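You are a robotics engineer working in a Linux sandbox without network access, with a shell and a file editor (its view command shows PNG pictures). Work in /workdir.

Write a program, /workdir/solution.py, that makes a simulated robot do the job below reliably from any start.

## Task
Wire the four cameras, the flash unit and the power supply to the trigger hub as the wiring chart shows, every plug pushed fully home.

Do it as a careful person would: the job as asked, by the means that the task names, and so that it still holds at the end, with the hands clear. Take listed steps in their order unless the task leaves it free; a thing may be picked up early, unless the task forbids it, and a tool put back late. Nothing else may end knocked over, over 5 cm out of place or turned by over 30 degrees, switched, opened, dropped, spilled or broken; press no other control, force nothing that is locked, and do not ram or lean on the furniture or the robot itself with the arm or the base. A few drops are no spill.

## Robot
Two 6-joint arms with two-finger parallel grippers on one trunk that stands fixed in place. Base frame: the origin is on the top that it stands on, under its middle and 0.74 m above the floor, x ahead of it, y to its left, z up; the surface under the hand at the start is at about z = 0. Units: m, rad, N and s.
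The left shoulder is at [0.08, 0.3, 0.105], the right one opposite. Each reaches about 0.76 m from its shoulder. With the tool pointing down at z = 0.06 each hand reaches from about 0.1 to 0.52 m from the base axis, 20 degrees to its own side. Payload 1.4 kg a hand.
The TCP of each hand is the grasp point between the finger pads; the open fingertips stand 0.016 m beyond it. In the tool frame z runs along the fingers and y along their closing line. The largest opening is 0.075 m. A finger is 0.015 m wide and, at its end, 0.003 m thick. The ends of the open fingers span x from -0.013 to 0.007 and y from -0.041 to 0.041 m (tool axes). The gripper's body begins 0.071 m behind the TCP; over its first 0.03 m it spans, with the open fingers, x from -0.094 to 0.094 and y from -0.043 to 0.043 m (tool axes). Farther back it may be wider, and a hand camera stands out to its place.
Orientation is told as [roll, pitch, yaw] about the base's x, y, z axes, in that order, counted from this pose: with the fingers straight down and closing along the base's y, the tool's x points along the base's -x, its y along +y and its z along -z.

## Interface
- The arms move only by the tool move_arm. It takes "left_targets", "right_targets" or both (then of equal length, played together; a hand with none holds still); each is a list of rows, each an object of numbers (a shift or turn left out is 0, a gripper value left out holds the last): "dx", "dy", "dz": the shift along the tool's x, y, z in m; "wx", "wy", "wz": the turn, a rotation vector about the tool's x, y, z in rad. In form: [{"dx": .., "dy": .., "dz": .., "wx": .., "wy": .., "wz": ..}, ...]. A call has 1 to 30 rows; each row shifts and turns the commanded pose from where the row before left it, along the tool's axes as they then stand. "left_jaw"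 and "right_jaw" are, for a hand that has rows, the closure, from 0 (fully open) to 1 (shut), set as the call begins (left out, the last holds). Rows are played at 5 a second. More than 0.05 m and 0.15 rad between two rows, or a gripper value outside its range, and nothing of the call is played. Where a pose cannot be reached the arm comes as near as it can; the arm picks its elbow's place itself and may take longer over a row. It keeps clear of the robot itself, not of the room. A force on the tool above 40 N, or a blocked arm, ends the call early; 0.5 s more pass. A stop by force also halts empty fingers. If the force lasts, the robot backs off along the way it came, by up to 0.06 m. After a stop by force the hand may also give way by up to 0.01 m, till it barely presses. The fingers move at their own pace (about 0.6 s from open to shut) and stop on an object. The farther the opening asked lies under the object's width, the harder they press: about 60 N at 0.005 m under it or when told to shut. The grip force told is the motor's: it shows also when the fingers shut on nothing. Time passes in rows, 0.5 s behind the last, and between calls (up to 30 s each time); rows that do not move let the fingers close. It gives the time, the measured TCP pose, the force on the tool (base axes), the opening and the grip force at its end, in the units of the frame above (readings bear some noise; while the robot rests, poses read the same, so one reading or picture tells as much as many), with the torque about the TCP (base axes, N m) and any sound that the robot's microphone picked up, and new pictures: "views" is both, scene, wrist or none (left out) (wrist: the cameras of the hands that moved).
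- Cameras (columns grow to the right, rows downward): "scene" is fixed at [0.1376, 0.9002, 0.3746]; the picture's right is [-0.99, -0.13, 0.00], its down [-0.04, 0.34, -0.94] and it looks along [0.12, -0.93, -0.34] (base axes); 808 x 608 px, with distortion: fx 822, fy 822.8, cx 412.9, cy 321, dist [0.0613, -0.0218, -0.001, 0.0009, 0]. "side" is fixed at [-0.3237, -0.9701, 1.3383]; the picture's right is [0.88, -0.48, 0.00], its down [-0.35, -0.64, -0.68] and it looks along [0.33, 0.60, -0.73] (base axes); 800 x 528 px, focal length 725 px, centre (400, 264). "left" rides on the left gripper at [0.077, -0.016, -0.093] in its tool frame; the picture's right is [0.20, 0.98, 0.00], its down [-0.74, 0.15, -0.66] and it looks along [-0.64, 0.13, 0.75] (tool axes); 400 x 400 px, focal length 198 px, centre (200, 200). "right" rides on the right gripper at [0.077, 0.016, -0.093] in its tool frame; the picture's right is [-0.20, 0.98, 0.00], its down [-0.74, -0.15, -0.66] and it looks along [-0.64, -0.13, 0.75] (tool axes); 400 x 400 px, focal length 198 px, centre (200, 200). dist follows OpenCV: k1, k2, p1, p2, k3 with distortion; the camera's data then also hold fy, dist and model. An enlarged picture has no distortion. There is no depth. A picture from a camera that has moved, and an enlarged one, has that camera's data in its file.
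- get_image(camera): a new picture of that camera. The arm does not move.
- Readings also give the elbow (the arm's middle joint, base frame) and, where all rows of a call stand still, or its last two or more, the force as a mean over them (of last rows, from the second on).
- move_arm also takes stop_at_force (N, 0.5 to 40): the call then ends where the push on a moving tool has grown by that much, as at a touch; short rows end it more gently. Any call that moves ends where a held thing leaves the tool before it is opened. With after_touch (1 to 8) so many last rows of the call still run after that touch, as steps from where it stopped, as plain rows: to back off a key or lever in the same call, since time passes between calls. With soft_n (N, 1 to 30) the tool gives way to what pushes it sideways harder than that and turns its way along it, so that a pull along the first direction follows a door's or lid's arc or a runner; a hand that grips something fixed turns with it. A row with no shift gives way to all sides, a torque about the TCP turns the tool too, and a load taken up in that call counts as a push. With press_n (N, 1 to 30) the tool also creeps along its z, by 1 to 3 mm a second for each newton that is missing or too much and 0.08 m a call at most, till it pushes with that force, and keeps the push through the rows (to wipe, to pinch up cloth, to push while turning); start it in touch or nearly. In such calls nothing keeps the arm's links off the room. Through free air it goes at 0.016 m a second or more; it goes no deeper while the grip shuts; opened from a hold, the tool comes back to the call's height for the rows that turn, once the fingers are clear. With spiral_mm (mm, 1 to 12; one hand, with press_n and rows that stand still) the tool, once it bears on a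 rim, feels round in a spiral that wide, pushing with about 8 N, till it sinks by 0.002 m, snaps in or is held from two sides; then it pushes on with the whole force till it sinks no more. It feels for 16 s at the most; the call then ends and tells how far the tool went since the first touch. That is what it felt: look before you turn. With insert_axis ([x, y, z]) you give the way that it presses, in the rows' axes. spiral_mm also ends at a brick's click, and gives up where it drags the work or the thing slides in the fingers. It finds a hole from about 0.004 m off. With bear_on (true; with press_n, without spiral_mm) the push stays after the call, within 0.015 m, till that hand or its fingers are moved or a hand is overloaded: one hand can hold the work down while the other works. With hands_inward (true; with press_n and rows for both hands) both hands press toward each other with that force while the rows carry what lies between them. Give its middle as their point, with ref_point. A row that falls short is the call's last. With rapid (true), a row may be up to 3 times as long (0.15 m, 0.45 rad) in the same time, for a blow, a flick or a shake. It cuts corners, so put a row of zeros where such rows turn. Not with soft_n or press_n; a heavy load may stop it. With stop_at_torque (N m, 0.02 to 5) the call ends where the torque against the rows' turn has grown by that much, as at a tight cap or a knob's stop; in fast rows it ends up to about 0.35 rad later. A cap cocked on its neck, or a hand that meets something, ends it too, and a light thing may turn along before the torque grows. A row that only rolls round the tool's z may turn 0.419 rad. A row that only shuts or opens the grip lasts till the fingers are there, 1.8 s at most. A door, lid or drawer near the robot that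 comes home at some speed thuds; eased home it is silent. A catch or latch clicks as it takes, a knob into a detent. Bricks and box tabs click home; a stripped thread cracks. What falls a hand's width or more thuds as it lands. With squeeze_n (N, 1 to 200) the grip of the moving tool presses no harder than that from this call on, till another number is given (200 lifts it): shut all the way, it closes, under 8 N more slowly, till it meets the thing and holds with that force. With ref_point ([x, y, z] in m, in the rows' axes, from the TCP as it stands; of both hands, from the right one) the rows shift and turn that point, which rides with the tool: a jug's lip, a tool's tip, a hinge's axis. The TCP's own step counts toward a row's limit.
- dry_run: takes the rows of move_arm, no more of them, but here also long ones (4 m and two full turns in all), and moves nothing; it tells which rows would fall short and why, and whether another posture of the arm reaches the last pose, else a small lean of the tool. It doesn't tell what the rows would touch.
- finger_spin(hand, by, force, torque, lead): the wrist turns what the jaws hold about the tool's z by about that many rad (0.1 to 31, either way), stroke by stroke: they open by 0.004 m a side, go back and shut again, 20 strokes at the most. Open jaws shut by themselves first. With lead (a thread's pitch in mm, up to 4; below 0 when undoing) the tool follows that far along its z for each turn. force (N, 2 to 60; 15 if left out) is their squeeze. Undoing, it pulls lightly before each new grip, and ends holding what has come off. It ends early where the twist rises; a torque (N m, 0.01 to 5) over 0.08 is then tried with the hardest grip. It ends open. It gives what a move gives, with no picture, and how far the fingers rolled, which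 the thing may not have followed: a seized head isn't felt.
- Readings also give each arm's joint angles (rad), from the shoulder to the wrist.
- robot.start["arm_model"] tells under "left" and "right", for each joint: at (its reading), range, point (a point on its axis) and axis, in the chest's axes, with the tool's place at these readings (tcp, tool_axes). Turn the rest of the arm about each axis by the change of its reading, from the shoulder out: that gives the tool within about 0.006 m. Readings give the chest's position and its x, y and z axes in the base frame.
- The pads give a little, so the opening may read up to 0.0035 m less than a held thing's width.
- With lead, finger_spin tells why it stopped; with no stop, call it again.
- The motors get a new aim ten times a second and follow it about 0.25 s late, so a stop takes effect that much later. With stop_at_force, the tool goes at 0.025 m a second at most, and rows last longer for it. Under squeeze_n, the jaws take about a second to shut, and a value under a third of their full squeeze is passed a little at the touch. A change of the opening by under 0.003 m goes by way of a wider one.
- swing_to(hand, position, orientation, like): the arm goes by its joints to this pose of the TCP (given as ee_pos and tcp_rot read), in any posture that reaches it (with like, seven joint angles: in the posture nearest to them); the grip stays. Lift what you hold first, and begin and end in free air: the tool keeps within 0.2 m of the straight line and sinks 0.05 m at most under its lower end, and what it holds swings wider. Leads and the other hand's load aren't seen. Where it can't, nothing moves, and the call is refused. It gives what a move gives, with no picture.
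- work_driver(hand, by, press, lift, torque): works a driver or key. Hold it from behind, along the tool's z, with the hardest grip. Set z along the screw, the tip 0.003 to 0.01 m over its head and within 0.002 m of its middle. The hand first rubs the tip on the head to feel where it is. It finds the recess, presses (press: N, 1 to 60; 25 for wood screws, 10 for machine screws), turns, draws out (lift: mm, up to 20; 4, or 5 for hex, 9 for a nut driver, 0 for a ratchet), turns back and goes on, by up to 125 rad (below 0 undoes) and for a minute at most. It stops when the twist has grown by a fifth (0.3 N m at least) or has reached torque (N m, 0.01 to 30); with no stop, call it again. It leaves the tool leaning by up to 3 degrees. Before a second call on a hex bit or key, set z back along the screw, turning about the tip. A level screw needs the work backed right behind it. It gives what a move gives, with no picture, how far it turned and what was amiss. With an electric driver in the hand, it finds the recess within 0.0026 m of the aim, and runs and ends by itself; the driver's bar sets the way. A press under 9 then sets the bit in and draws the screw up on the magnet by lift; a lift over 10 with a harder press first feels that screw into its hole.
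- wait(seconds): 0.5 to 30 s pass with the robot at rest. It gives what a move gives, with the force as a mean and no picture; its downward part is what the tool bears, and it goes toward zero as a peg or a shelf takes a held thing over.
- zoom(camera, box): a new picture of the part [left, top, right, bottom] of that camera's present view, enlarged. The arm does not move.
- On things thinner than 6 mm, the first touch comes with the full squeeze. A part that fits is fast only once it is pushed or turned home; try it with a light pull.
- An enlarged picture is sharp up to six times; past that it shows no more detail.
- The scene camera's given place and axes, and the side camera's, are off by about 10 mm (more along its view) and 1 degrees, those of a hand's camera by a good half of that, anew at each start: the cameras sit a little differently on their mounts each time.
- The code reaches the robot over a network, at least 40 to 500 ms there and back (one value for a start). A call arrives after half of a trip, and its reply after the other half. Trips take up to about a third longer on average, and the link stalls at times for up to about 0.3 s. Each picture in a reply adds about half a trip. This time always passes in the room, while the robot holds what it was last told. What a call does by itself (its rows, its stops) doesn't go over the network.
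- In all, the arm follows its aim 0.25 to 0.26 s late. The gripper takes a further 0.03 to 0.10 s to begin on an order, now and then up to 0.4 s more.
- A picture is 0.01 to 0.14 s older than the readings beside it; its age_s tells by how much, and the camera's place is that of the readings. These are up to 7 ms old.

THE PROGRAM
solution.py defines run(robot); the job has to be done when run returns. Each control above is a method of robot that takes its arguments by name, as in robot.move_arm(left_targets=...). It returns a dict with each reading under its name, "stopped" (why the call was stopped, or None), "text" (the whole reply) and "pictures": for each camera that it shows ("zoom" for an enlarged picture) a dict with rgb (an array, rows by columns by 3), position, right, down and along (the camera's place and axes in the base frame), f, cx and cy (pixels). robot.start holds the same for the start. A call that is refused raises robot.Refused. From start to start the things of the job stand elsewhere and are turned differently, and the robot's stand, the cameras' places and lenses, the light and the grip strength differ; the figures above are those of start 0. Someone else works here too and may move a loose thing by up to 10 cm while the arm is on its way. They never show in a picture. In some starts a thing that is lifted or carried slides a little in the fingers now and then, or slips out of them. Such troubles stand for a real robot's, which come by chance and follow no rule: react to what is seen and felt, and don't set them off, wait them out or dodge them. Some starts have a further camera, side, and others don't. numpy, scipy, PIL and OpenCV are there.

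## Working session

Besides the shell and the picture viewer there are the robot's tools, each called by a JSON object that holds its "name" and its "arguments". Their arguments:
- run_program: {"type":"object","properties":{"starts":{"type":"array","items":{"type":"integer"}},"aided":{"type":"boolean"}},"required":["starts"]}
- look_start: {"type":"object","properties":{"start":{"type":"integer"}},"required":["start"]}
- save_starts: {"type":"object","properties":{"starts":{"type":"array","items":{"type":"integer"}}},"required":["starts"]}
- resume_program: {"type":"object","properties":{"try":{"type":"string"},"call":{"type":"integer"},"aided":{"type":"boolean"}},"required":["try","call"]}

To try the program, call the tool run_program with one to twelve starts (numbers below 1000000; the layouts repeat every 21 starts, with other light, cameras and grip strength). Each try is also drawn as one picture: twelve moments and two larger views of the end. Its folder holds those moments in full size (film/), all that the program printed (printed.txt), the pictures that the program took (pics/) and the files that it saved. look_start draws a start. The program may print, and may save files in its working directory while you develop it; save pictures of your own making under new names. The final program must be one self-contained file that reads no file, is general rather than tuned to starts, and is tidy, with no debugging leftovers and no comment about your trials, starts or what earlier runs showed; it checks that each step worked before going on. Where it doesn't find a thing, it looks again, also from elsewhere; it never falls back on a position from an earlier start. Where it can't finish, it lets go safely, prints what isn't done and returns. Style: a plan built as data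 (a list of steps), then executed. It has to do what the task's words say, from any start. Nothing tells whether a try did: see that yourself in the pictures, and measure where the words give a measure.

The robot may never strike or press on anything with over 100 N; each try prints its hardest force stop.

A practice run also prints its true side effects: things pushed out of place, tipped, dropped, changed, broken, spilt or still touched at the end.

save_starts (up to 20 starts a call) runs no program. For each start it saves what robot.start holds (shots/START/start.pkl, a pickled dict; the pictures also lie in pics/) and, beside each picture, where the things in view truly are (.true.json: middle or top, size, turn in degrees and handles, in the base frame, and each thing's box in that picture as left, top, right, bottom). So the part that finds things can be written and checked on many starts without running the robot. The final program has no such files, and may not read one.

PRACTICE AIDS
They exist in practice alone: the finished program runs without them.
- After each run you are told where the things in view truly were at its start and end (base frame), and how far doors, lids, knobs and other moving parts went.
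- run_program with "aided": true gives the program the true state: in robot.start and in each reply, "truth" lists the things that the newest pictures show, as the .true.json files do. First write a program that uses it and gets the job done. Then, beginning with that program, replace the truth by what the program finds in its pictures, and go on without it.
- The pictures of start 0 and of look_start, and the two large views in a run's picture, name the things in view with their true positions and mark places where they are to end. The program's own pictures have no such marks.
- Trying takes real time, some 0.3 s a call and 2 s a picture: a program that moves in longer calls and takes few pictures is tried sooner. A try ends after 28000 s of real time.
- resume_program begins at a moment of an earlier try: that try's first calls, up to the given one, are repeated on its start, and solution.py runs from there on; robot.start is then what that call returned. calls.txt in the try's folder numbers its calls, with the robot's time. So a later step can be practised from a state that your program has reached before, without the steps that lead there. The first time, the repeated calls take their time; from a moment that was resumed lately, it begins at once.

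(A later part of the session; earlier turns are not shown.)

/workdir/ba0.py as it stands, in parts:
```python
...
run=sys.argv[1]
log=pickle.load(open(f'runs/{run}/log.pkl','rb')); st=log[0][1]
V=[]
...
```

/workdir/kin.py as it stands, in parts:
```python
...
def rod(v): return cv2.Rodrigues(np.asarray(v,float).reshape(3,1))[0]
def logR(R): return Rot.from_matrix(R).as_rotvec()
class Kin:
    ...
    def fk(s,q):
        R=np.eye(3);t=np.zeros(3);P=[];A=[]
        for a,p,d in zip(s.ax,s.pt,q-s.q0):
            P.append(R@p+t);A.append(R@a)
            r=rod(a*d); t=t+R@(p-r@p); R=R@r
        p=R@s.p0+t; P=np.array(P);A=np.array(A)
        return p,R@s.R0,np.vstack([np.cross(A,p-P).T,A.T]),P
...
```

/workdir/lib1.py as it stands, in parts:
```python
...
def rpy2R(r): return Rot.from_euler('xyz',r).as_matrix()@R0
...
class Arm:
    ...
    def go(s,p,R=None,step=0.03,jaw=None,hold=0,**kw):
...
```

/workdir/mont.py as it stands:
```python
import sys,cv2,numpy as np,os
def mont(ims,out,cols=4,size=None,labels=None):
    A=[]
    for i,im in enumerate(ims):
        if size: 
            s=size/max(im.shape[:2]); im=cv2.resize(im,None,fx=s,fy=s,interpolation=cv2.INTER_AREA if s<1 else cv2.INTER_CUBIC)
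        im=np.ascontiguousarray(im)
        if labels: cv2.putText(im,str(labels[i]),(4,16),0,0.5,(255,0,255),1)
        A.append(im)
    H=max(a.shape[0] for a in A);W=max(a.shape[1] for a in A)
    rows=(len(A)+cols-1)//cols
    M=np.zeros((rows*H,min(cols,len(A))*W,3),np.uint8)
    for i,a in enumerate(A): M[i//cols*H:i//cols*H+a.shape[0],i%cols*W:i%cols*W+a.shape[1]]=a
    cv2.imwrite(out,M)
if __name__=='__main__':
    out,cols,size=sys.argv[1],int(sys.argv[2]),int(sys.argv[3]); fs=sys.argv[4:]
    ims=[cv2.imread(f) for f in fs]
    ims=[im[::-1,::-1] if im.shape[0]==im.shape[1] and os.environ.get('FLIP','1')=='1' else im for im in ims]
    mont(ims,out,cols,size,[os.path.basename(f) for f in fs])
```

View /workdir/v/b.png

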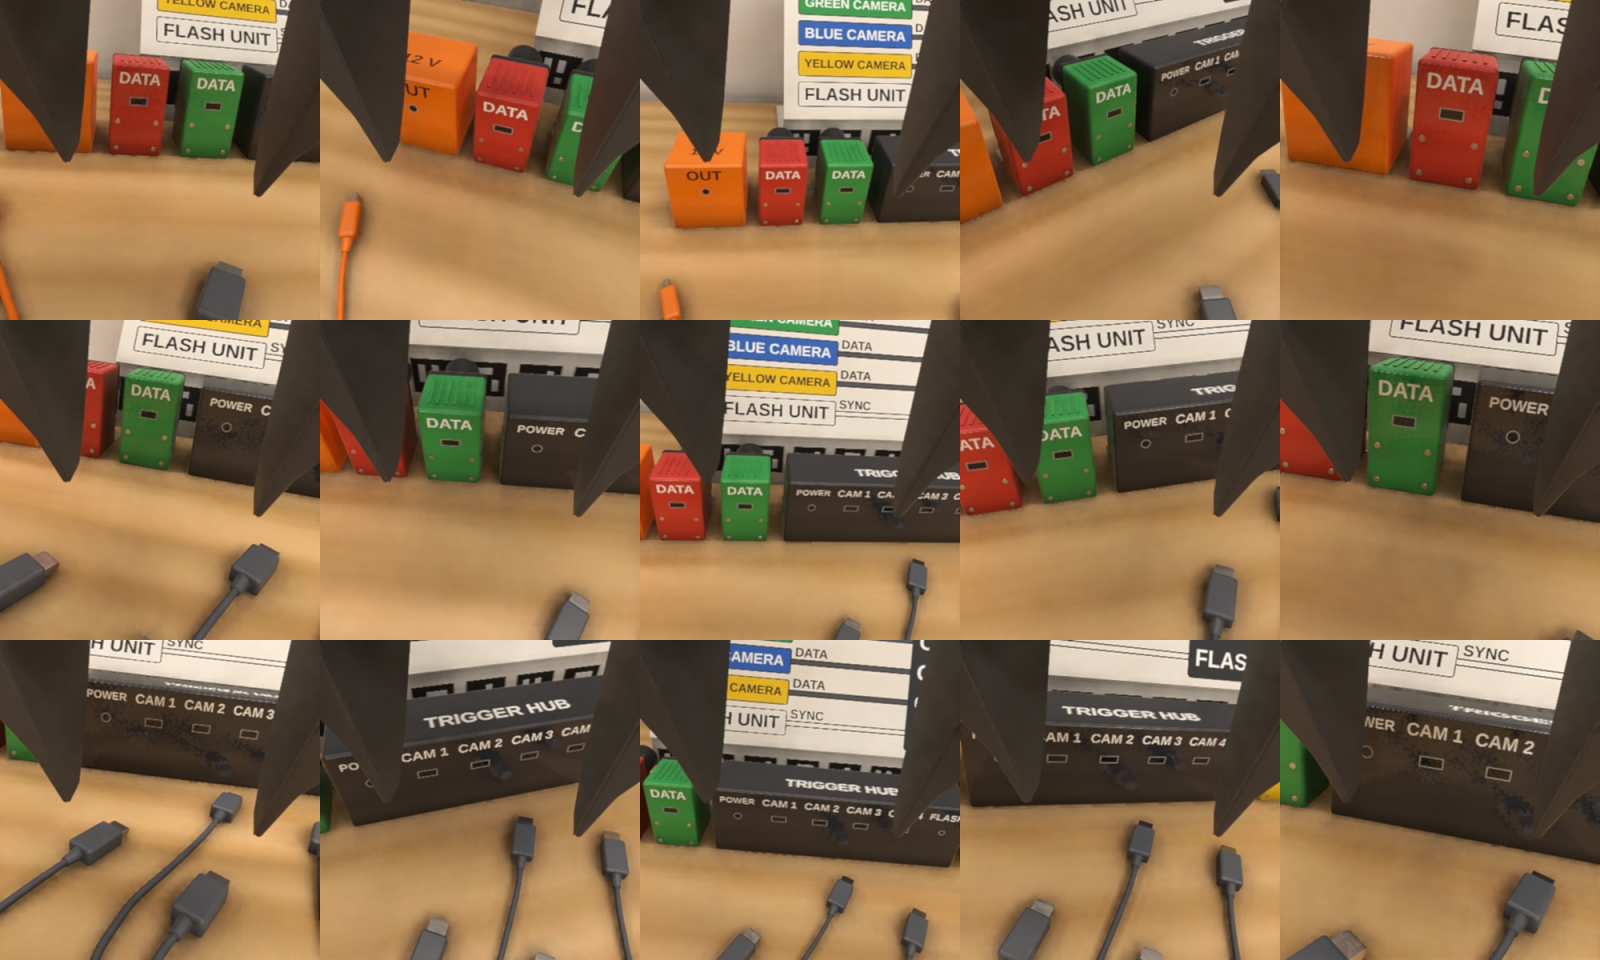

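```bash
cd /workdir; cat > ba1.py <<'E'
import pickle,sys,numpy as np,cv2,itertools
from kin import *
import scipy.sparse as sp, scipy.sparse.linalg as spl
np.set_printoptions(precision=2,suppress=True,linewidth=200)
run=sys.argv[1]
V,M,st=pickle.load(open(f'v/{run}_m.pkl','rb'))
# tracks
par={}
def f(a):
    while par.setdefault(a,a)!=a: par[a]=par[par[a]]; a=par[a]
    return a
for i,j,ia,ib in M:
    for a,b in zip(ia,ib): par[f((i,a))]=f((j,b))
T={}
for a in list(par): T.setdefault(f(a),[]).append(a)
T=[t for t in T.values() if len({a[0] for a in t})>=3 and len(t)<1.3*len({a[0] for a in t})]
print('tracks',len(T))
ov=np.array([a[0] for t in T for a in t]); ot=np.array([k for k,t in enumerate(T) for a in t])
on=np.array([V[a[0]]['n'][a[1]] for t in T for a in t]); ow=np.array([V[a[0]]['w'][a[1]] for t in T for a in t])
C=np.array([v['C'] for v in V]); CR=np.array([Rot.from_matrix(v['CR']).as_matrix() for v in V]); C0=C.copy();CR0=CR.copy()
def tri():
    r=np.einsum('nij,nj->ni',CR[ov],np.c_[on,np.ones(len(on))]); r/=np.linalg.norm(r,axis=1)[:,None]
    P=np.eye(3)-r[:,:,None]*r[:,None,:]; A=np.zeros((len(T),3,3));b=np.zeros((len(T),3))
    np.add.at(A,ot,P);np.add.at(b,ot,np.einsum('nij,nj->ni',P,C[ov]))
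    return np.linalg.solve(A+1e-6*np.eye(3),b[...,None])[...,0]
X=tri()
good=(X[:,0]>0.2)&(X[:,0]<0.8)&(np.abs(X[:,1])<0.6)&(X[:,2]>-0.05)
keep=good[ot]; 
nv=len(V)
def skew(v):
    S=np.zeros((len(v),3,3));S[:,0,1]=-v[:,2];S[:,0,2]=v[:,1];S[:,1,2]=-v[:,0];return S-S.transpose(0,2,1)
for it,sig in enumerate([8]*3+[4]*3+[2]*4+[1]*4+[0.6]*8):
    d=X[ot]-C[ov]; c=np.einsum('nji,nj->ni',CR[ov],d); z=np.maximum(c[:,2],0.03)
    r=(c[:,:2]/z[:,None]-on)*ow[:,None]
    e=np.linalg.norm(r,axis=1); w=keep*(c[:,2]>0.05)/(1+(e/sig)**2)/0.4
    Jp=np.zeros((len(r),2,3));Jp[:,0,0]=Jp[:,1,1]=1/z;Jp[:,:,2]=-c[:,:2]/z[:,None]**2
    Jx=np.einsum('nij,nkj->nik',Jp,CR[ov])*(ow*w)[:,None,None]
    Jc=np.concatenate([-Jx,Jx@skew(d)],2)
    n=len(r); rows=np.arange(2*n).reshape(n,2,1)
    A=sp.coo_matrix((np.r_[Jc.ravel(),Jx.ravel()],(np.r_[np.broadcast_to(rows,Jc.shape).ravel(),np.broadcast_to(rows,Jx.shape).ravel()],np.r_[np.broadcast_to((ov*6)[:,None,None]+np.arange(6),Jc.shape).ravel(),np.broadcast_to((nv*6+ot*3)[:,None,None]+np.arange(3),Jx.shape).ravel()])),shape=(2*n,nv*6+3*len(T))).tocsr()
    pw=np.r_[np.tile([1/0.01]*3+[1/0.06]*3,nv),np.full(3*len(T),1/0.05)]**2
    pr=np.r_[np.c_[C-C0,Rot.from_matrix(CR@CR0.transpose(0,2,1)).as_rotvec()].ravel(),np.zeros(3*len(T))]
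    H=(A.T@A+sp.diags(pw)).tocsc(); dx=-spl.spsolve(H,A.T@(r*w[:,None]).ravel()+pw*pr)
    dc=dx[:nv*6].reshape(-1,6); C+=dc[:,:3]; CR=Rot.from_rotvec(dc[:,3:]).as_matrix()@CR; X+=dx[nv*6:].reshape(-1,3)
print('median',np.median(e[keep]),'inl',(e[keep]<1).mean())
cnt=np.bincount(ov[keep&(e<1)],minlength=nv)
for i,v in enumerate(V): print(v['h'][0],v['p'],cnt[i],(C[i]-C0[i])*1000,np.degrees(logR(CR[i]@CR0[i].T)))
nin=np.bincount(ot[keep&(e<1)],minlength=len(T))
pickle.dump((V,st,C,CR,cnt,X[nin>=4]),open(f'v/{run}_ba.pkl','wb'))
E
time python ba1.py 008_start0; python ba1.py 008_start2 | head -3
```

```text
tracks 1476
median 0.19993305612345258 inl 0.7668104541994417
l [0.29 0.36 0.07] 83 [0.53 1.88 3.76] [ 1.23 -2.73 -1.74]
l [0.35 0.36 0.13] 32 [-3.48  3.8  -1.32] [ 0.1  -2.57 -1.21]
l [0.3  0.36 0.19] 244 [ 0.52 -1.82  0.14] [ 0.86 -2.83 -1.67]
l [0.33 0.36 0.11] 112 [-0.15 -0.58  1.46] [ 0.22 -2.38 -1.57]
l [0.37 0.36 0.06] 28 [-1.9   3.47  4.35] [ 1.19 -2.43 -1.87]
l [0.3  0.27 0.07] 198 [0.64 2.32 3.14] [ 0.46 -2.38 -1.7 ]
l [0.35 0.27 0.13] 67 [-3.27  2.69 -2.63] [-0.32 -2.57 -1.56]
l [0.3  0.27 0.19] 298 [ 0.21  0.28 -1.06] [ 0.26 -2.39 -1.5 ]
l [0.33 0.27 0.11] 118 [ 0.35 -2.22  0.32] [-0.09 -2.29 -1.38]
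l [0.37 0.27 0.06] 70 [-1.92  5.06  3.58] [ 0.3  -2.01 -2.22]
l [0.29 0.18 0.07] 234 [-1.27  3.74  2.39] [ 0.03 -1.5  -1.68]
l [0.35 0.18 0.13] 168 [-1.93  2.24 -3.33] [-0.56 -1.92 -1.63]
l [0.3  0.18 0.19] 401 [-0.12  0.31 -1.  ] [-0.32 -1.68 -1.57]
l [0.33 0.18 0.12] 205 [-0.44  1.2  -0.88] [-0.59 -1.5  -1.59]
l [0.37 0.18 0.06] 181 [-2.67  4.48  2.15] [ 0.09 -1.62 -2.08]
l [0.29 0.09 0.07] 165 [-1.14  3.8   0.84] [-0.08 -1.03 -1.61]
l [0.35 0.09 0.13] 155 [-0.96  0.31 -4.91] [-0.78 -1.34 -1.59]
l [0.3  0.09 0.19] 357 [-1.3   1.12 -2.05] [-0.3  -1.1  -1.65]
l [0.33 0.09 0.12] 158 [-0.82  1.34 -2.32] [-0.41 -1.65 -1.75]
l [0.37 0.09 0.07] 186 [-2.41  5.95  1.06] [ 0.05 -1.23 -1.6 ]
l [ 0.29 -0.    0.07] 124 [-2.39  5.71 -1.21] [-0.05 -0.5  -1.4 ]
l [ 0.3  -0.    0.19] 338 [-3.16  1.28 -4.11] [-0.22 -0.83 -1.69]
l [ 0.37 -0.    0.07] 117 [-3.31  5.96 -0.73] [-0.   -0.84 -1.74]
r [ 0.29 -0.36  0.07] 36 [ 3.72  7.94 -3.76] [1.87 1.8  0.26]
r [ 0.35 -0.36  0.13] 27 [ 6.99  3.   -0.63] [1.32 1.86 0.53]
r [ 0.3  -0.36  0.19] 29 [ 2.99  2.81 -2.72] [1.37 2.09 0.56]
r [ 0.33 -0.36  0.11] 32 [ 5.57  6.77 -3.67] [1.65 1.86 0.44]
r [ 0.37 -0.36  0.06] 3 [-8.7   1.05  6.9 ] [ 1.85  1.9  -0.46]
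r [ 0.29 -0.27  0.07] 48 [ 1.57  0.2  -0.95] [0.3 2.1 0.3]
r [ 0.35 -0.27  0.13] 25 [2.64 0.7  1.29] [0.14 1.95 0.76]
r [ 0.3  -0.27  0.19] 101 [ 2.48 -0.94 -0.85] [-0.01  2.11  0.16]
r [ 0.33 -0.27  0.11] 68 [3.47 1.94 0.09] [0.21 1.94 0.5 ]
r [ 0.37 -0.27  0.06] 27 [-1.48  1.35  0.06] [0.21 2.2  0.22]
r [ 0.29 -0.18  0.07] 82 [ 2.72 -3.9  -0.51] [-0.96  1.63  0.21]
r [ 0.35 -0.18  0.13] 57 [ 0.65 -3.    1.3 ] [-0.69  1.85  0.82]
r [ 0.3  -0.18  0.19] 136 [ 1.69 -4.4  -0.75] [-1.08  1.74  0.27]
r [ 0.33 -0.18  0.12] 64 [-2.27 -3.36  1.13] [-0.94  1.98  0.65]
r [ 0.37 -0.18  0.06] 22 [-1.81 -2.43  0.9 ] [-0.88  2.1   0.45]
r [ 0.29 -0.09  0.07] 117 [ 1.69 -8.1  -0.63] [-2.03  1.05  0.34]
r [ 0.35 -0.09  0.13] 102 [ 4.7  -1.99  2.08] [-1.47  1.    0.66]
r [ 0.3  -0.09  0.19] 178 [ 1.75 -7.12 -1.15] [-1.95  1.26  0.37]
r [ 0.33 -0.09  0.12] 135 [ 3.2  -3.69  2.4 ] [-1.72  1.13  0.56]
r [ 0.37 -0.09  0.06] 97 [-2.28 -5.67  0.94] [-1.71  1.56  0.65]
r [0.29 0.   0.07] 120 [  1.43 -11.21  -0.93] [-2.59  0.59  0.33]
r [0.3  0.   0.19] 260 [ 0.38 -8.61 -1.59] [-2.51  0.61  0.53]
r [0.33 0.   0.12] 168 [ 2.02 -5.88  2.55] [-2.28  0.72  0.63]
r [0.37 0.   0.05] 71 [-2.32 -8.13  0.26] [-2.32  1.21  0.62]
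tracks 1713
median 0.19403223757400753 inl 0.763366124893071
l [0.29 0.36 0.07] 50 [-3.88 -2.97 -0.29] [ 0.12  2.03 -0.93]
real	1m16.770s
user	1m14.633s
sys	0m1.995s
```

```bash
cd /workdir; cat > ba2.py <<'E'
import pickle,sys,numpy as np
from kin import *
from scipy.optimize import least_squares
np.set_printoptions(precision=2,suppress=True,linewidth=200)
for run in sys.argv[1:]:
  V,st,C,CR,cnt,X=pickle.load(open(f'v/{run}_ba.pkl','rb'))
  K={h:Kin(st,h) for h in('left','right')}
  for v in V:
    k=K[v['h']]; v['J']=k.fk(v['q'][k.k])[2]; P=k.fk(v['q'][k.k])[3]
    # gravity torque proxy: masses at elbow, wrist, tool
    g=np.zeros(6); A=v['J'][3:].T
    for m,pt,upto in((1.0,P[2],2),(1.0,P[3],3),(1.0,(P[5]+v['p'])/2,6)):
        for j in range(upto): g[j]+=A[j]@np.cross(pt-P[j],[0,0,-9.8*m])
    v['g']=g; v['dq']=np.linalg.solve(v['J'],np.r_[v['cp']-v['p'],logR(v['cR']@v['R'].T)])
  for mode in (0,1,2):
    def res(x,show=False):
        G=rod(x[0:3]); out=[]
        for i,v in enumerate(V):
            if cnt[i]<40: continue
            y=x[7:31] if v['h']=='left' else x[31:55]
            dq=y[:6]+(mode>=1)*y[12:18]*v['g']/5+(mode>=2)*y[18:24]*np.sign(v['dq'])
            e=v['J']@dq; E=rod(e[3:]); 
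            c=v['p']+e[:3]+E@(v['C']-v['p']+v['R']@y[6:9]); R=E@v['R']@rod(y[9:12])@v['R'].T@v['CR']
            out.append(np.r_[((1+x[6])*G@C[i]+x[3:6]-c)*1000,logR(G@CR[i]@R.T)*200])
        out=np.array(out)
        if show: print(' rms mm',out[:,:3].std(0),'deg',np.degrees(out[:,3:].std(0)/200)); return
        pr=np.r_[[1,1,1,1,1,1,1],np.tile([1/0.03]*6+[1/0.005]*3+[1/0.01]*3+[1/0.02]*6+[1/0.01]*6,2)]*0.5
        return np.r_[out.ravel(),x*pr]
    x=least_squares(res,np.zeros(55),loss='soft_l1').x
    print(run,'mode',mode,'G',np.degrees(x[:3]),x[3:6]*1000,x[6]); res(x,True)
    for y in(x[7:31],x[31:55]): print('  off',np.degrees(y[:6]),'cam',y[6:9]*1000,np.degrees(y[9:12]),'sag',np.degrees(y[12:18]),'bl',np.degrees(y[18:]))
    if mode==1: pickle.dump(((1+x[6])*X@rod(x[:3]).T+x[3:6],(1+x[6])*C@rod(x[:3]).T+x[3:6],rod(x[:3])@CR),open(f'v/{run}_w.pkl','wb'))
E
python ba2.py 008_start0 008_start2
```

```text
008_start0 mode 0 G [-0.9   1.06 -1.83] [-4.68 -2.41  2.55] 0.015786410790654508
 rms mm [0.52 0.53 0.43] deg [0.11 0.13 0.16]
  off [ 1.32  0.31  0.55 -2.17 -1.3  -1.82] cam [-5.58  2.72 -0.96] [-0.01  0.09  0.1 ] sag [-0. -0.  0. -0.  0.  0.] bl [-0. -0.  0. -0. -0. -0.]
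  off [-1.14  0.87  0.48  2.29  0.03 -0.06] cam [-2.07 -6.67 -6.  ] [ 0.45 -0.37  0.14] sag [0. 0. 0. 0. 0. 0.] bl [0. 0. 0. 0. 0. 0.]
008_start0 mode 1 G [-0.9   0.98 -1.81] [-5.47 -2.3   0.71] 0.014461899915488012
 rms mm [0.54 0.38 0.37] deg [0.1  0.09 0.16]
  off [ 1.42 -0.28  0.96 -2.25 -1.19 -1.74] cam [-4.7   2.58  0.83] [0.05 0.08 0.06] sag [-0.    0.27 -0.19  2.09  0.8   0.12] bl [-0.  0. -0.  0. -0. -0.]
  off [-0.89  0.16 -0.36  2.26  0.17  0.16] cam [-1.81 -6.78 -3.7 ] [ 0.42 -0.3   0.14] sag [-0.    0.33  0.96  2.07  0.18 -0.02] bl [0. 0. 0. 0. 0. 0.]
008_start0 mode 2 G [-0.91  1.01 -1.82] [-5.28 -2.01  2.75] 0.015854061237955852
 rms mm [0.32 0.24 0.31] deg [0.08 0.07 0.09]
  off [ 1.3   0.04  0.54 -2.08 -1.28 -1.83] cam [-5.15  2.87 -0.92] [ 0.02 -0.01  0.12] sag [-0.    0.16 -0.01  1.03  0.41  0.01] bl [-0.14 -0.01 -0.01 -0.04 -0.12 -0.03]
  off [-1.13  0.38 -0.42  2.36  0.09 -0.04] cam [-2.12 -6.02 -5.68] [ 0.43 -0.37  0.16] sag [ 0.    0.26  0.88  1.65 -0.03 -0.01] bl [-0.14 -0.05 -0.05 -0.08 -0.09 -0.06]
008_start2 mode 0 G [0.97 0.18 1.5 ] [-7.28  1.18  0.74] 0.005623807623089672
 rms mm [0.56 0.45 0.49] deg [0.12 0.15 0.16]
  off [-0.57  0.8   0.33  1.25  1.8  -0.51] cam [  8.97  -3.35 -12.82] [-0.08 -0.46  0.15] sag [ 0. -0. -0. -0. -0.  0.] bl [0. 0. 0. 0. 0. 0.]
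  off [ 1.79  0.54  0.24 -2.12  1.47  0.51] cam [ 0.68 -2.41 -2.36] [-0.11  0.75  0.29] sag [0. 0. 0. 0. 0. 0.] bl [0. 0. 0. 0. 0. 0.]
008_start2 mode 1 G [0.95 0.14 1.51] [-7.56  1.17 -1.12] 0.004150412186919551
 rms mm [0.58 0.34 0.42] deg [0.11 0.09 0.16]
  off [-0.45  0.35 -0.08  1.12  1.86 -0.32] cam [  9.48  -3.2  -10.81] [-0.05 -0.44  0.21] sag [-0.    0.23  0.54  2.01 -0.38  0.2 ] bl [ 0.  0. -0.  0. -0.  0.]
  off [ 1.93 -0.05 -0.44 -2.12  1.55  0.71] cam [ 1.13 -2.6   0.04] [-0.13  0.74  0.23] sag [-0.    0.32  0.76  2.22  2.16  0.04] bl [0. 0. 0. 0. 0. 0.]
008_start2 mode 2 G [0.97 0.12 1.42] [-7.07  1.14  0.86] 0.0044897223953877935
 rms mm [0.4  0.31 0.4 ] deg [0.09 0.07 0.09]
  off [-0.43  0.43 -1.02  1.35  1.84 -0.44] cam [  8.51  -3.34 -12.09] [-0.07 -0.51  0.15] sag [-0.    0.26  1.23  0.71 -0.53  0.13] bl [-0.13 -0.07 -0.03 -0.08 -0.07 -0.02]
  off [ 1.73  0.05 -0.22 -1.95  1.51  0.69] cam [ 0.85 -2.69 -1.41] [-0.12  0.66  0.18] sag [-0.    0.28  0.36  1.79  1.59 -0.03] bl [-0.11 -0.04  0.01 -0.03 -0.1  -0.05]
```

```bash
cd /workdir; cat > ortho.py <<'E'
import pickle,sys,numpy as np,cv2
from kin import *
np.set_printoptions(precision=4,suppress=True,linewidth=200)
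out=[]
for run in sys.argv[1:]:
    X,C,CR=pickle.load(open(f'v/{run}_w.pkl','rb'))
    log=[e for e in pickle.load(open(f'runs/{run}/log.pkl','rb'))[1:]]
    P=X[(X[:,2]>0.02)&(X[:,2]<0.058)&(X[:,0]>0.4)&(X[:,0]<0.56)]
    best=None;rng=np.random.default_rng(0)
    for i in range(3000):
        a,b=P[rng.choice(len(P),2,replace=False)]
        if abs(a[1]-b[1])<0.1: continue
        k=(a[0]-b[0])/(a[1]-b[1]); r=P[:,0]-a[0]-k*(P[:,1]-a[1]); n=(abs(r)<0.0015)
        if best is None or n.sum()>best.sum(): best=n
    k,x0=np.polyfit(P[best,1],P[best,0],1); r=P[:,0]-x0-k*P[:,1]
    print(run,'plane',x0,np.degrees(np.arctan(k)),best.sum(),len(P))
    for y in np.arange(-0.3,0.33,0.04):
        m=(abs(P[:,1]-y)<0.02)&(abs(r)<0.01)
        if m.sum(): print(f'{y:.2f}:{np.median(r[m])*1000:.1f}({m.sum()})',end=' ')
    print()
    s=0.0002; u=np.array([k,1,0])/np.hypot(k,1)
    U,Z=np.meshgrid(np.arange(0.36,-0.34,-s),np.arange(0.11,-0.005,-s))
    W=np.array([x0,0,0])+U[...,None]*u+Z[...,None]*np.array([0,0,1.]); W=W.astype(np.float32)
    acc=np.zeros(U.shape+(3,),np.float32);ws=np.zeros(U.shape,np.float32)+1e-30
    for e,c,R in zip(log,C,CR):
        m=cv2.imread(f'v/m_{e[0]}.png',0); Q=e[4][0]
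        d=(W-c.astype(np.float32))@R.astype(np.float32); n=d[...,:2]/d[...,2:]
        px=(n*Q['f']+[Q['cx']-.5,Q['cy']-.5]).astype(np.float32); pf=(n*197.9+199.5).astype(np.float32)
        ok=(cv2.remap(m,pf,None,0,borderValue=255)==0)&(px.min(2)>1)&(px.max(2)<398)
        w=ok*(0.15/np.linalg.norm(d,axis=2))**8*np.abs(W[...,0]-c[0])**6/np.linalg.norm(d,axis=2)**6
        acc+=cv2.remap(Q['rgb'],px,None,cv2.INTER_CUBIC)*w[...,None];ws+=w
    im=(acc/ws[...,None]).clip(0,255).astype(np.uint8)[...,::-1].copy()
    cv2.imwrite(f'v/{run}_ortho.png',im)
    for y in np.arange(-0.34,0.36,0.02): x=int((0.36-y)/s); cv2.line(im,(x,0),(x,15),(0,0,255),2); cv2.putText(im,f'{y*1000:.0f}',(x+3,30),0,0.8,(0,0,255),2)
    for z in np.arange(0,0.11,0.01): yy=int((0.11-z)/s); cv2.line(im,(0,yy),(25,yy),(0,0,255),2); cv2.line(im,(1750,yy),(1775,yy),(0,0,255),2)
    out+= [im[:,:1750],im[:,1750:3500]]
cv2.imwrite('v/a.png',cv2.resize(np.vstack(out),None,fx=0.75,fy=0.75,interpolation=cv2.INTER_AREA))
E
python ortho.py 008_start0 008_start2
```

```text
008_start0 plane 0.4318646440907454 1.6383542491831684 35 40
-0.26:0.6(1) -0.18:-0.7(1) -0.14:0.7(6) -0.10:-0.2(4) -0.06:-0.2(7) -0.02:-0.4(1) 0.02:-0.2(2) 0.06:-0.4(2) 0.10:-0.5(1) 0.14:-0.2(2) 0.18:0.1(2) 0.22:0.2(1) 0.30:0.2(2) 
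008_start2 plane 0.4341217368420413 -1.2908122394392088 52 56
-0.26:0.4(9) -0.22:-0.5(1) -0.18:0.1(7) -0.14:0.3(3) -0.10:0.2(7) -0.06:-0.3(5) -0.02:0.3(5) 0.02:0.0(4) 0.06:0.2(3) 0.10:-0.1(3) 0.14:-0.3(1) 0.22:-0.4(2) 0.26:0.8(2) 0.30:-1.2(1) 
```

View /workdir/v/a.png

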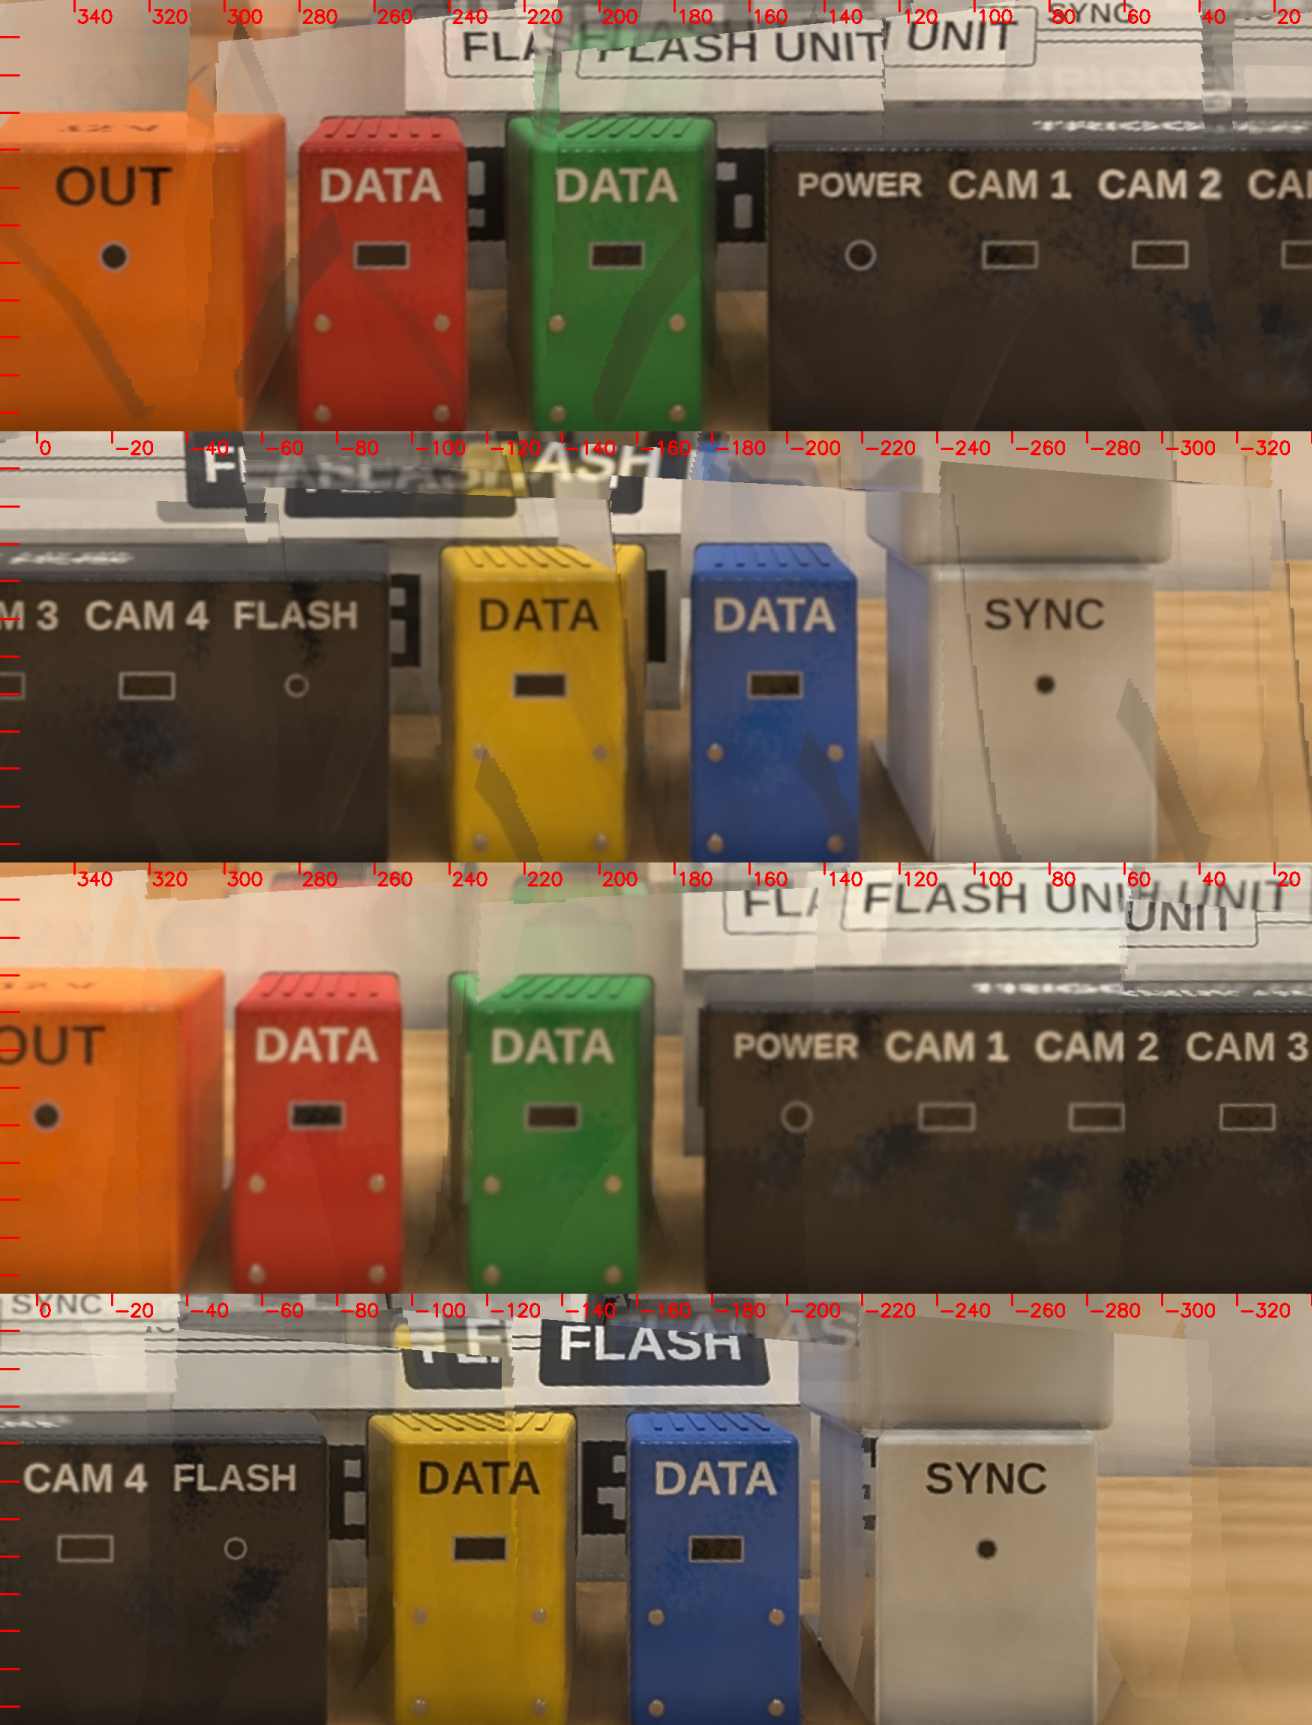

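```bash
cd /workdir; cat > e4.py <<'E'
SURVEY=[((0.33,0.34,0.13),(0,-0.25,-0.35)),((0.31,0.26,0.09),(0,-0.45,0.25)),((0.30,0.20,0.20),(0,-0.40,-0.45)),
 ((0.33,0.14,0.09),(0.2,-0.45,0.0)),((0.30,0.06,0.13),(-0.2,-0.3,0.5)),((0.32,0.0,0.09),(0,-0.45,-0.5)),
 ((0.28,0.02,0.15),(0,0,-1.4)),((0.28,0.15,0.15),(0,0,-1.4)),((0.28,0.28,0.15),(0,0,-1.4)),((0.28,0.41,0.15),(0,0,-1.3))]
def run(robot):
    log=[('start',robot.start)]
    for h,sg in (('left',1),('right',-1)):
        A=Arm(robot,h)
        A.go([0.33,0.3*sg,0.14],rpy2R([0,0,0]))
        for i,(p,r) in enumerate(SURVEY):
            p=[p[0],p[1]*sg,p[2]]; r=[r[0]*sg,r[1],r[2]*sg]
            o=A.go(p,rpy2R(r),views='wrist',hold=1)
            boxes=[[100,80,300,280]] if i<6 else [[0,0,200,200],[200,0,400,200]]
            z=[robot.zoom(camera=h,box=b)['pictures']['zoom'] for b in boxes]
            log.append((h,A.cp.copy(),A.cR.copy(),o,z))
            if o['stopped']: return
        A.go([0.25,0.50*sg,0.08],rpy2R([0,0,0.7*sg]))
        for jaw in (0,0.5,0.8):
            o=A.go(A.cp,jaw=jaw,hold=4,views='wrist')
            z=[robot.zoom(camera=h,box=b)['pictures']['zoom'] for b in ([100,100,300,300],)]
            log.append(('f'+h,A.cp.copy(),A.cR.copy(),o,z))
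        A.go([0.3,0.36*sg,0.14],rpy2R([0,0,0]),jaw=0)
    pickle.dump(log,open('log.pkl','wb'))
E
cat kin.py lib1.py e4.py > solution.py
```

```text
(no output)
```

{"name": "run_program", "arguments": {"starts": [0,3,5,6,9,11]}}

```text
start 0: the program crashed; ended at 13 s after 13 calls; force stops 0; side effects: none; picture: runs/009_start0/film.png
truly, at the start (base frame, m): power lead middle [0.245, 0.35, 0.003]; power plug middle [0.329, 0.421, 0.006], turned -68.0 degrees; power plug middle [0.355, 0.358, 0.006], turned -68.0 degrees; sync lead middle [0.253, -0.32, 0.003]; sync plug middle [0.356, -0.275, 0.006], turned -84.0 degrees; sync plug middle [0.362, -0.343, 0.006], turned -84.0 degrees; data lead middle [0.176, 0.259, 0.003]; data plug middle [0.284, 0.237, 0.006], turned -120.0 degrees; data plug middle [0.25, 0.178, 0.006], turned -120.0 degrees; data lead middle [0.216, 0.138, 0.003]; data plug middle [0.327, 0.121, 0.006], turned -122.0 degrees; data plug middle [0.291, 0.063, 0.006], turned -122.0 degrees; data lead middle [0.279, 0.052, 0.003]; data plug middle [0.387, 0.037, 0.006], turned -116.0 degrees; data plug middle [0.358, -0.024, 0.006], turned -116.0 degrees; data lead middle [0.256, -0.184, 0.003]
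truly, at the end (base frame, m): power lead middle [0.245, 0.35, 0.003]; power plug middle [0.329, 0.421, 0.006], turned -68.0 degrees; power plug middle [0.355, 0.358, 0.006], turned -68.0 degrees; sync lead middle [0.253, -0.32, 0.003]; sync plug middle [0.356, -0.275, 0.006], turned -84.0 degrees; sync plug middle [0.362, -0.343, 0.006], turned -84.0 degrees; data lead middle [0.176, 0.259, 0.003]; data plug middle [0.284, 0.237, 0.006], turned -120.0 degrees; data plug middle [0.25, 0.178, 0.006], turned -120.0 degrees; data lead middle [0.216, 0.138, 0.003]; data plug middle [0.327, 0.121, 0.006], turned -122.0 degrees; data plug middle [0.291, 0.063, 0.006], turned -122.0 degrees; data lead middle [0.279, 0.052, 0.003]; data plug middle [0.387, 0.037, 0.006], turned -116.0 degrees; data plug middle [0.358, -0.024, 0.006], turned -116.0 degrees; data lead middle [0.256, -0.184, 0.003]
Traceback (most recent call last):
  File "solution.py", line 70, in run
    o=A.go(p,rpy2R(r),views='wrist',hold=1)
  File "solution.py", line 50, in go
    if s.K.ik(p,R,s.q)[1]<0.02: raise RuntimeError(f'unreachable {p}')
                                ^^^^^^^^^^^^^^^^^^^^^^^^^^^^^^^^^^^^^^
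RuntimeError: unreachable [0.28 0.02 0.15]

start 3: the program crashed; ended at 15 s after 13 calls; force stops 0; side effects: none; picture: runs/009_start3/film.png
truly, at the start (base frame, m): power lead middle [0.342, 0.419, 0.003]; power plug middle [0.446, 0.455, 0.006], turned -89.0 degrees; power plug middle [0.447, 0.387, 0.006], turned -89.0 degrees; sync lead middle [0.233, -0.321, 0.003]; sync plug middle [0.329, -0.263, 0.006], turned -76.0 degrees; sync plug middle [0.345, -0.329, 0.006], turned -76.0 degrees; data lead middle [0.277, 0.152, 0.004]; data plug middle [0.34, 0.241, 0.006], turned -54.0 degrees; data plug middle [0.38, 0.186, 0.006], turned -53.0 degrees; data lead middle [0.256, 0.117, 0.004]; data plug middle [0.364, 0.115, 0.006], turned -109.0 degrees; data plug middle [0.345, 0.054, 0.006], turned -109.0 degrees; data lead middle [0.307, 0.038, 0.003]; data plug middle [0.411, 0.072, 0.006], turned -90.0 degrees; data plug middle [0.411, 0.004, 0.006], turned -90.0 degrees; data lead middle [0.261, -0.165, 0.003]
truly, at the end (base frame, m): power lead middle [0.342, 0.419, 0.003]; power plug middle [0.446, 0.455, 0.006], turned -89.0 degrees; power plug middle [0.447, 0.387, 0.006], turned -89.0 degrees; sync lead middle [0.233, -0.321, 0.003]; sync plug middle [0.329, -0.263, 0.006], turned -76.0 degrees; sync plug middle [0.345, -0.329, 0.006], turned -76.0 degrees; data lead middle [0.277, 0.152, 0.004]; data plug middle [0.34, 0.241, 0.006], turned -54.0 degrees; data plug middle [0.38, 0.186, 0.006], turned -53.0 degrees; data lead middle [0.256, 0.117, 0.004]; data plug middle [0.364, 0.115, 0.006], turned -109.0 degrees; data plug middle [0.345, 0.054, 0.006], turned -109.0 degrees; data lead middle [0.307, 0.038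, 0.003]; data plug middle [0.411, 0.072, 0.006], turned -90.0 degrees; data plug middle [0.411, 0.004, 0.006], turned -90.0 degrees; data lead middle [0.261, -0.165, 0.003]
Traceback (most recent call last):
  File "solution.py", line 70, in run
    o=A.go(p,rpy2R(r),views='wrist',hold=1)
  File "solution.py", line 50, in go
    if s.K.ik(p,R,s.q)[1]<0.02: raise RuntimeError(f'unreachable {p}')
                                ^^^^^^^^^^^^^^^^^^^^^^^^^^^^^^^^^^^^^^
RuntimeError: unreachable [0.28 0.02 0.15]

start 5: the program crashed; ended at 14 s after 13 calls; force stops 0; side effects: none; picture: runs/009_start5/film.png
truly, at the start (base frame, m): power lead middle [0.205, 0.285, 0.004]; power plug middle [0.309, 0.32, 0.006], turned -91.0 degrees; power plug middle [0.31, 0.251, 0.006], turned -90.0 degrees; sync lead middle [0.249, -0.243, 0.003]; sync plug middle [0.361, -0.246, 0.006], turned -109.0 degrees; sync plug middle [0.338, -0.31, 0.006], turned -109.0 degrees; data lead middle [0.294, 0.229, 0.003]; data plug middle [0.403, 0.24, 0.006], turned -102.0 degrees; data plug middle [0.389, 0.174, 0.006], turned -102.0 degrees; data lead middle [0.238, 0.144, 0.03]; data plug middle [0.352, 0.147, 0.009], turned -20.0 degrees; data plug middle [0.291, 0.058, 0.012], turned -52.0 degrees; data lead middle [0.248, 0.029, 0.003]; data plug middle [0.353, -0.004, 0.006], turned -124.0 degrees; data plug middle [0.313, -0.058, 0.006], turned -126.0 degrees; data lead middle [0.303, -0.155, 0.003]
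truly, at the end (base frame, m): power lead middle [0.205, 0.285, 0.004]; power plug middle [0.309, 0.32, 0.006], turned -91.0 degrees; power plug middle [0.31, 0.251, 0.006], turned -90.0 degrees; sync lead middle [0.249, -0.243, 0.003]; sync plug middle [0.361, -0.246, 0.006], turned -109.0 degrees; sync plug middle [0.338, -0.31, 0.006], turned -109.0 degrees; data lead middle [0.294, 0.229, 0.003]; data plug middle [0.403, 0.24, 0.006], turned -102.0 degrees; data plug middle [0.389, 0.174, 0.006], turned -102.0 degrees; data lead middle [0.238, 0.144, 0.03]; data plug middle [0.352, 0.147, 0.009], turned -20.0 degrees; data plug middle [0.291, 0.058, 0.012], turned -52.0 degrees; data lead middle [0.248, 0.029, 0.003]; data plug middle [0.353, -0.004, 0.006], turned -124.0 degrees; data plug middle [0.313, -0.058, 0.006], turned -126.0 degrees; data lead middle [0.303, -0.155, 0.003]
Traceback (most recent call last):
  File "solution.py", line 70, in run
    o=A.go(p,rpy2R(r),views='wrist',hold=1)
  File "solution.py", line 50, in go
    if s.K.ik(p,R,s.q)[1]<0.02: raise RuntimeError(f'unreachable {p}')
                                ^^^^^^^^^^^^^^^^^^^^^^^^^^^^^^^^^^^^^^
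RuntimeError: unreachable [0.28 0.02 0.15]

start 6: the program crashed; ended at 17 s after 13 calls; force stops 0; side effects: none; picture: runs/009_start6/film.png
truly, at the start (base frame, m): power lead middle [0.234, 0.338, 0.003]; power plug middle [0.328, 0.394, 0.006], turned -76.0 degrees; power plug middle [0.344, 0.33, 0.006], turned -82.0 degrees; sync lead middle [0.273, -0.335, 0.003]; sync plug middle [0.364, -0.27, 0.006], turned -73.0 degrees; sync plug middle [0.385, -0.335, 0.006], turned -73.0 degrees; data lead middle [0.225, 0.239, 0.003]; data plug middle [0.321, 0.28, 0.006], turned -86.0 degrees; data plug middle [0.336, 0.219, 0.006], turned -89.0 degrees; data lead middle [0.24, 0.067, 0.004]; data plug middle [0.328, 0.133, 0.006], turned -71.0 degrees; data plug middle [0.349, 0.069, 0.006], turned -72.0 degrees; data lead middle [0.216, 0.002, 0.004]; data plug middle [0.326, 0.001, 0.006], turned -107.0 degrees; data plug middle [0.303, -0.063, 0.006], turned -109.0 degrees; data lead middle [0.327, -0.089, 0.003]
truly, at the end (base frame, m): power lead middle [0.234, 0.338, 0.003]; power plug middle [0.328, 0.394, 0.006], turned -76.0 degrees; power plug middle [0.344, 0.33, 0.006], turned -82.0 degrees; sync lead middle [0.273, -0.335, 0.003]; sync plug middle [0.364, -0.27, 0.006], turned -73.0 degrees; sync plug middle [0.385, -0.335, 0.006], turned -73.0 degrees; data lead middle [0.225, 0.239, 0.003]; data plug middle [0.321, 0.28, 0.006], turned -86.0 degrees; data plug middle [0.336, 0.219, 0.006], turned -89.0 degrees; data lead middle [0.24, 0.067, 0.004]; data plug middle [0.328, 0.133, 0.006], turned -71.0 degrees; data plug middle [0.349, 0.069, 0.006], turned -72.0 degrees; data lead middle [0.216, 0.002, 0.004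]; data plug middle [0.326, 0.001, 0.006], turned -107.0 degrees; data plug middle [0.303, -0.063, 0.006], turned -109.0 degrees; data lead middle [0.327, -0.089, 0.003]
Traceback (most recent call last):
  File "solution.py", line 70, in run
    o=A.go(p,rpy2R(r),views='wrist',hold=1)
  File "solution.py", line 50, in go
    if s.K.ik(p,R,s.q)[1]<0.02: raise RuntimeError(f'unreachable {p}')
                                ^^^^^^^^^^^^^^^^^^^^^^^^^^^^^^^^^^^^^^
RuntimeError: unreachable [0.28 0.02 0.15]

start 9: the program crashed; ended at 21 s after 13 calls; force stops 0; side effects: none; picture: runs/009_start9/film.png
truly, at the start (base frame, m): power lead middle [0.312, 0.191, 0.003]; power plug middle [0.418, 0.198, 0.006], turned -98.0 degrees; power plug middle [0.408, 0.131, 0.006], turned -98.0 degrees; sync lead middle [0.325, -0.47, 0.003]; sync plug middle [0.418, -0.406, 0.006], turned -73.0 degrees; sync plug middle [0.437, -0.471, 0.006], turned -73.0 degrees; data lead middle [0.194, 0.128, 0.004]; data plug middle [0.304, 0.141, 0.006], turned -101.0 degrees; data plug middle [0.289, 0.074, 0.006], turned -100.0 degrees; data lead middle [0.267, 0.068, 0.003]; data plug middle [0.37, 0.031, 0.006], turned -128.0 degrees; data plug middle [0.328, -0.022, 0.006], turned -128.0 degrees; data lead middle [0.285, -0.075, 0.003]; data plug middle [0.394, -0.035, 0.006], turned -103.0 degrees; data plug middle [0.378, -0.102, 0.006], turned -103.0 degrees; data lead middle [0.28, -0.276, 0.003]
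truly, at the end (base frame, m): power lead middle [0.312, 0.191, 0.003]; power plug middle [0.418, 0.198, 0.006], turned -98.0 degrees; power plug middle [0.408, 0.131, 0.006], turned -98.0 degrees; sync lead middle [0.325, -0.47, 0.003]; sync plug middle [0.418, -0.406, 0.006], turned -73.0 degrees; sync plug middle [0.437, -0.471, 0.006], turned -73.0 degrees; data lead middle [0.194, 0.128, 0.004]; data plug middle [0.304, 0.141, 0.006], turned -101.0 degrees; data plug middle [0.289, 0.074, 0.006], turned -100.0 degrees; data lead middle [0.267, 0.068, 0.003]; data plug middle [0.37, 0.031, 0.006], turned -128.0 degrees; data plug middle [0.328, -0.022, 0.006], turned -128.0 degrees; data lead middle [0.285, -0.075, 0.003]; data plug middle [0.394, -0.035, 0.006], turned -103.0 degrees; data plug middle [0.378, -0.102, 0.006], turned -103.0 degrees; data lead middle [0.28, -0.276, 0.003]
Traceback (most recent call last):
  File "solution.py", line 70, in run
    o=A.go(p,rpy2R(r),views='wrist',hold=1)
  File "solution.py", line 50, in go
    if s.K.ik(p,R,s.q)[1]<0.02: raise RuntimeError(f'unreachable {p}')
                                ^^^^^^^^^^^^^^^^^^^^^^^^^^^^^^^^^^^^^^
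RuntimeError: unreachable [0.28 0.02 0.15]

start 11: the program crashed; ended at 18 s after 13 calls; force stops 0; side effects: none; picture: runs/009_start11/film.png
truly, at the start (base frame, m): power lead middle [0.206, 0.323, 0.029]; power plug middle [0.296, 0.383, 0.006], turned 17.0 degrees; power plug middle [0.305, 0.302, 0.01], turned -13.0 degrees; sync lead middle [0.257, -0.306, 0.003]; sync plug middle [0.357, -0.256, 0.006], turned -82.0 degrees; sync plug middle [0.367, -0.324, 0.006], turned -82.0 degrees; data lead middle [0.247, 0.249, 0.003]; data plug middle [0.355, 0.27, 0.006], turned -97.0 degrees; data plug middle [0.346, 0.203, 0.006], turned -96.0 degrees; data lead middle [0.221, 0.089, 0.004]; data plug middle [0.321, 0.133, 0.006], turned -84.0 degrees; data plug middle [0.328, 0.067, 0.006], turned -84.0 degrees; data lead middle [0.279, 0.025, 0.003]; data plug middle [0.388, 0.023, 0.006], turned -107.0 degrees; data plug middle [0.367, -0.041, 0.006], turned -109.0 degrees; data lead middle [0.288, -0.152, 0.003]
truly, at the end (base frame, m): power lead middle [0.206, 0.323, 0.029]; power plug middle [0.296, 0.383, 0.006], turned 17.0 degrees; power plug middle [0.305, 0.302, 0.01], turned -13.0 degrees; sync lead middle [0.257, -0.306, 0.003]; sync plug middle [0.357, -0.256, 0.006], turned -82.0 degrees; sync plug middle [0.367, -0.324, 0.006], turned -82.0 degrees; data lead middle [0.247, 0.249, 0.003]; data plug middle [0.355, 0.27, 0.006], turned -97.0 degrees; data plug middle [0.346, 0.203, 0.006], turned -96.0 degrees; data lead middle [0.221, 0.089, 0.004]; data plug middle [0.321, 0.133, 0.006], turned -84.0 degrees; data plug middle [0.328, 0.067, 0.006], turned -84.0 degrees; data lead middle [0.279, 0.025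, 0.003]; data plug middle [0.388, 0.023, 0.006], turned -107.0 degrees; data plug middle [0.367, -0.041, 0.006], turned -109.0 degrees; data lead middle [0.288, -0.152, 0.003]
Traceback (most recent call last):
  File "solution.py", line 70, in run
    o=A.go(p,rpy2R(r),views='wrist',hold=1)
  File "solution.py", line 50, in go
    if s.K.ik(p,R,s.q)[1]<0.02: raise RuntimeError(f'unreachable {p}')
                                ^^^^^^^^^^^^^^^^^^^^^^^^^^^^^^^^^^^^^^
RuntimeError: unreachable [0.28 0.02 0.15]
```

```bash
cd /workdir; ls runs | tail -6; python - <<'E'
import pickle,glob,numpy as np
from mont import mont
log=pickle.load(open('runs/009_start5/log.pkl','rb'))
ims=[e[3]['pictures']['left']['rgb'][::-1,::-1,::-1] for e in log if e[0] in('left',)]+[e[4][0]['rgb'][::-1,::-1,::-1] for e in log if e[0] in('fleft','fright')][:5]
mont(ims,'v/a.png',5,380)
E
```

```text
009_start0
009_start11
009_start3
009_start5
009_start6
009_start9Traceback (most recent call last):
  File "<stdin>", line 3, in <module>
FileNotFoundError: [Errno 2] No such file or directory: 'runs/009_start5/log.pkl'
```

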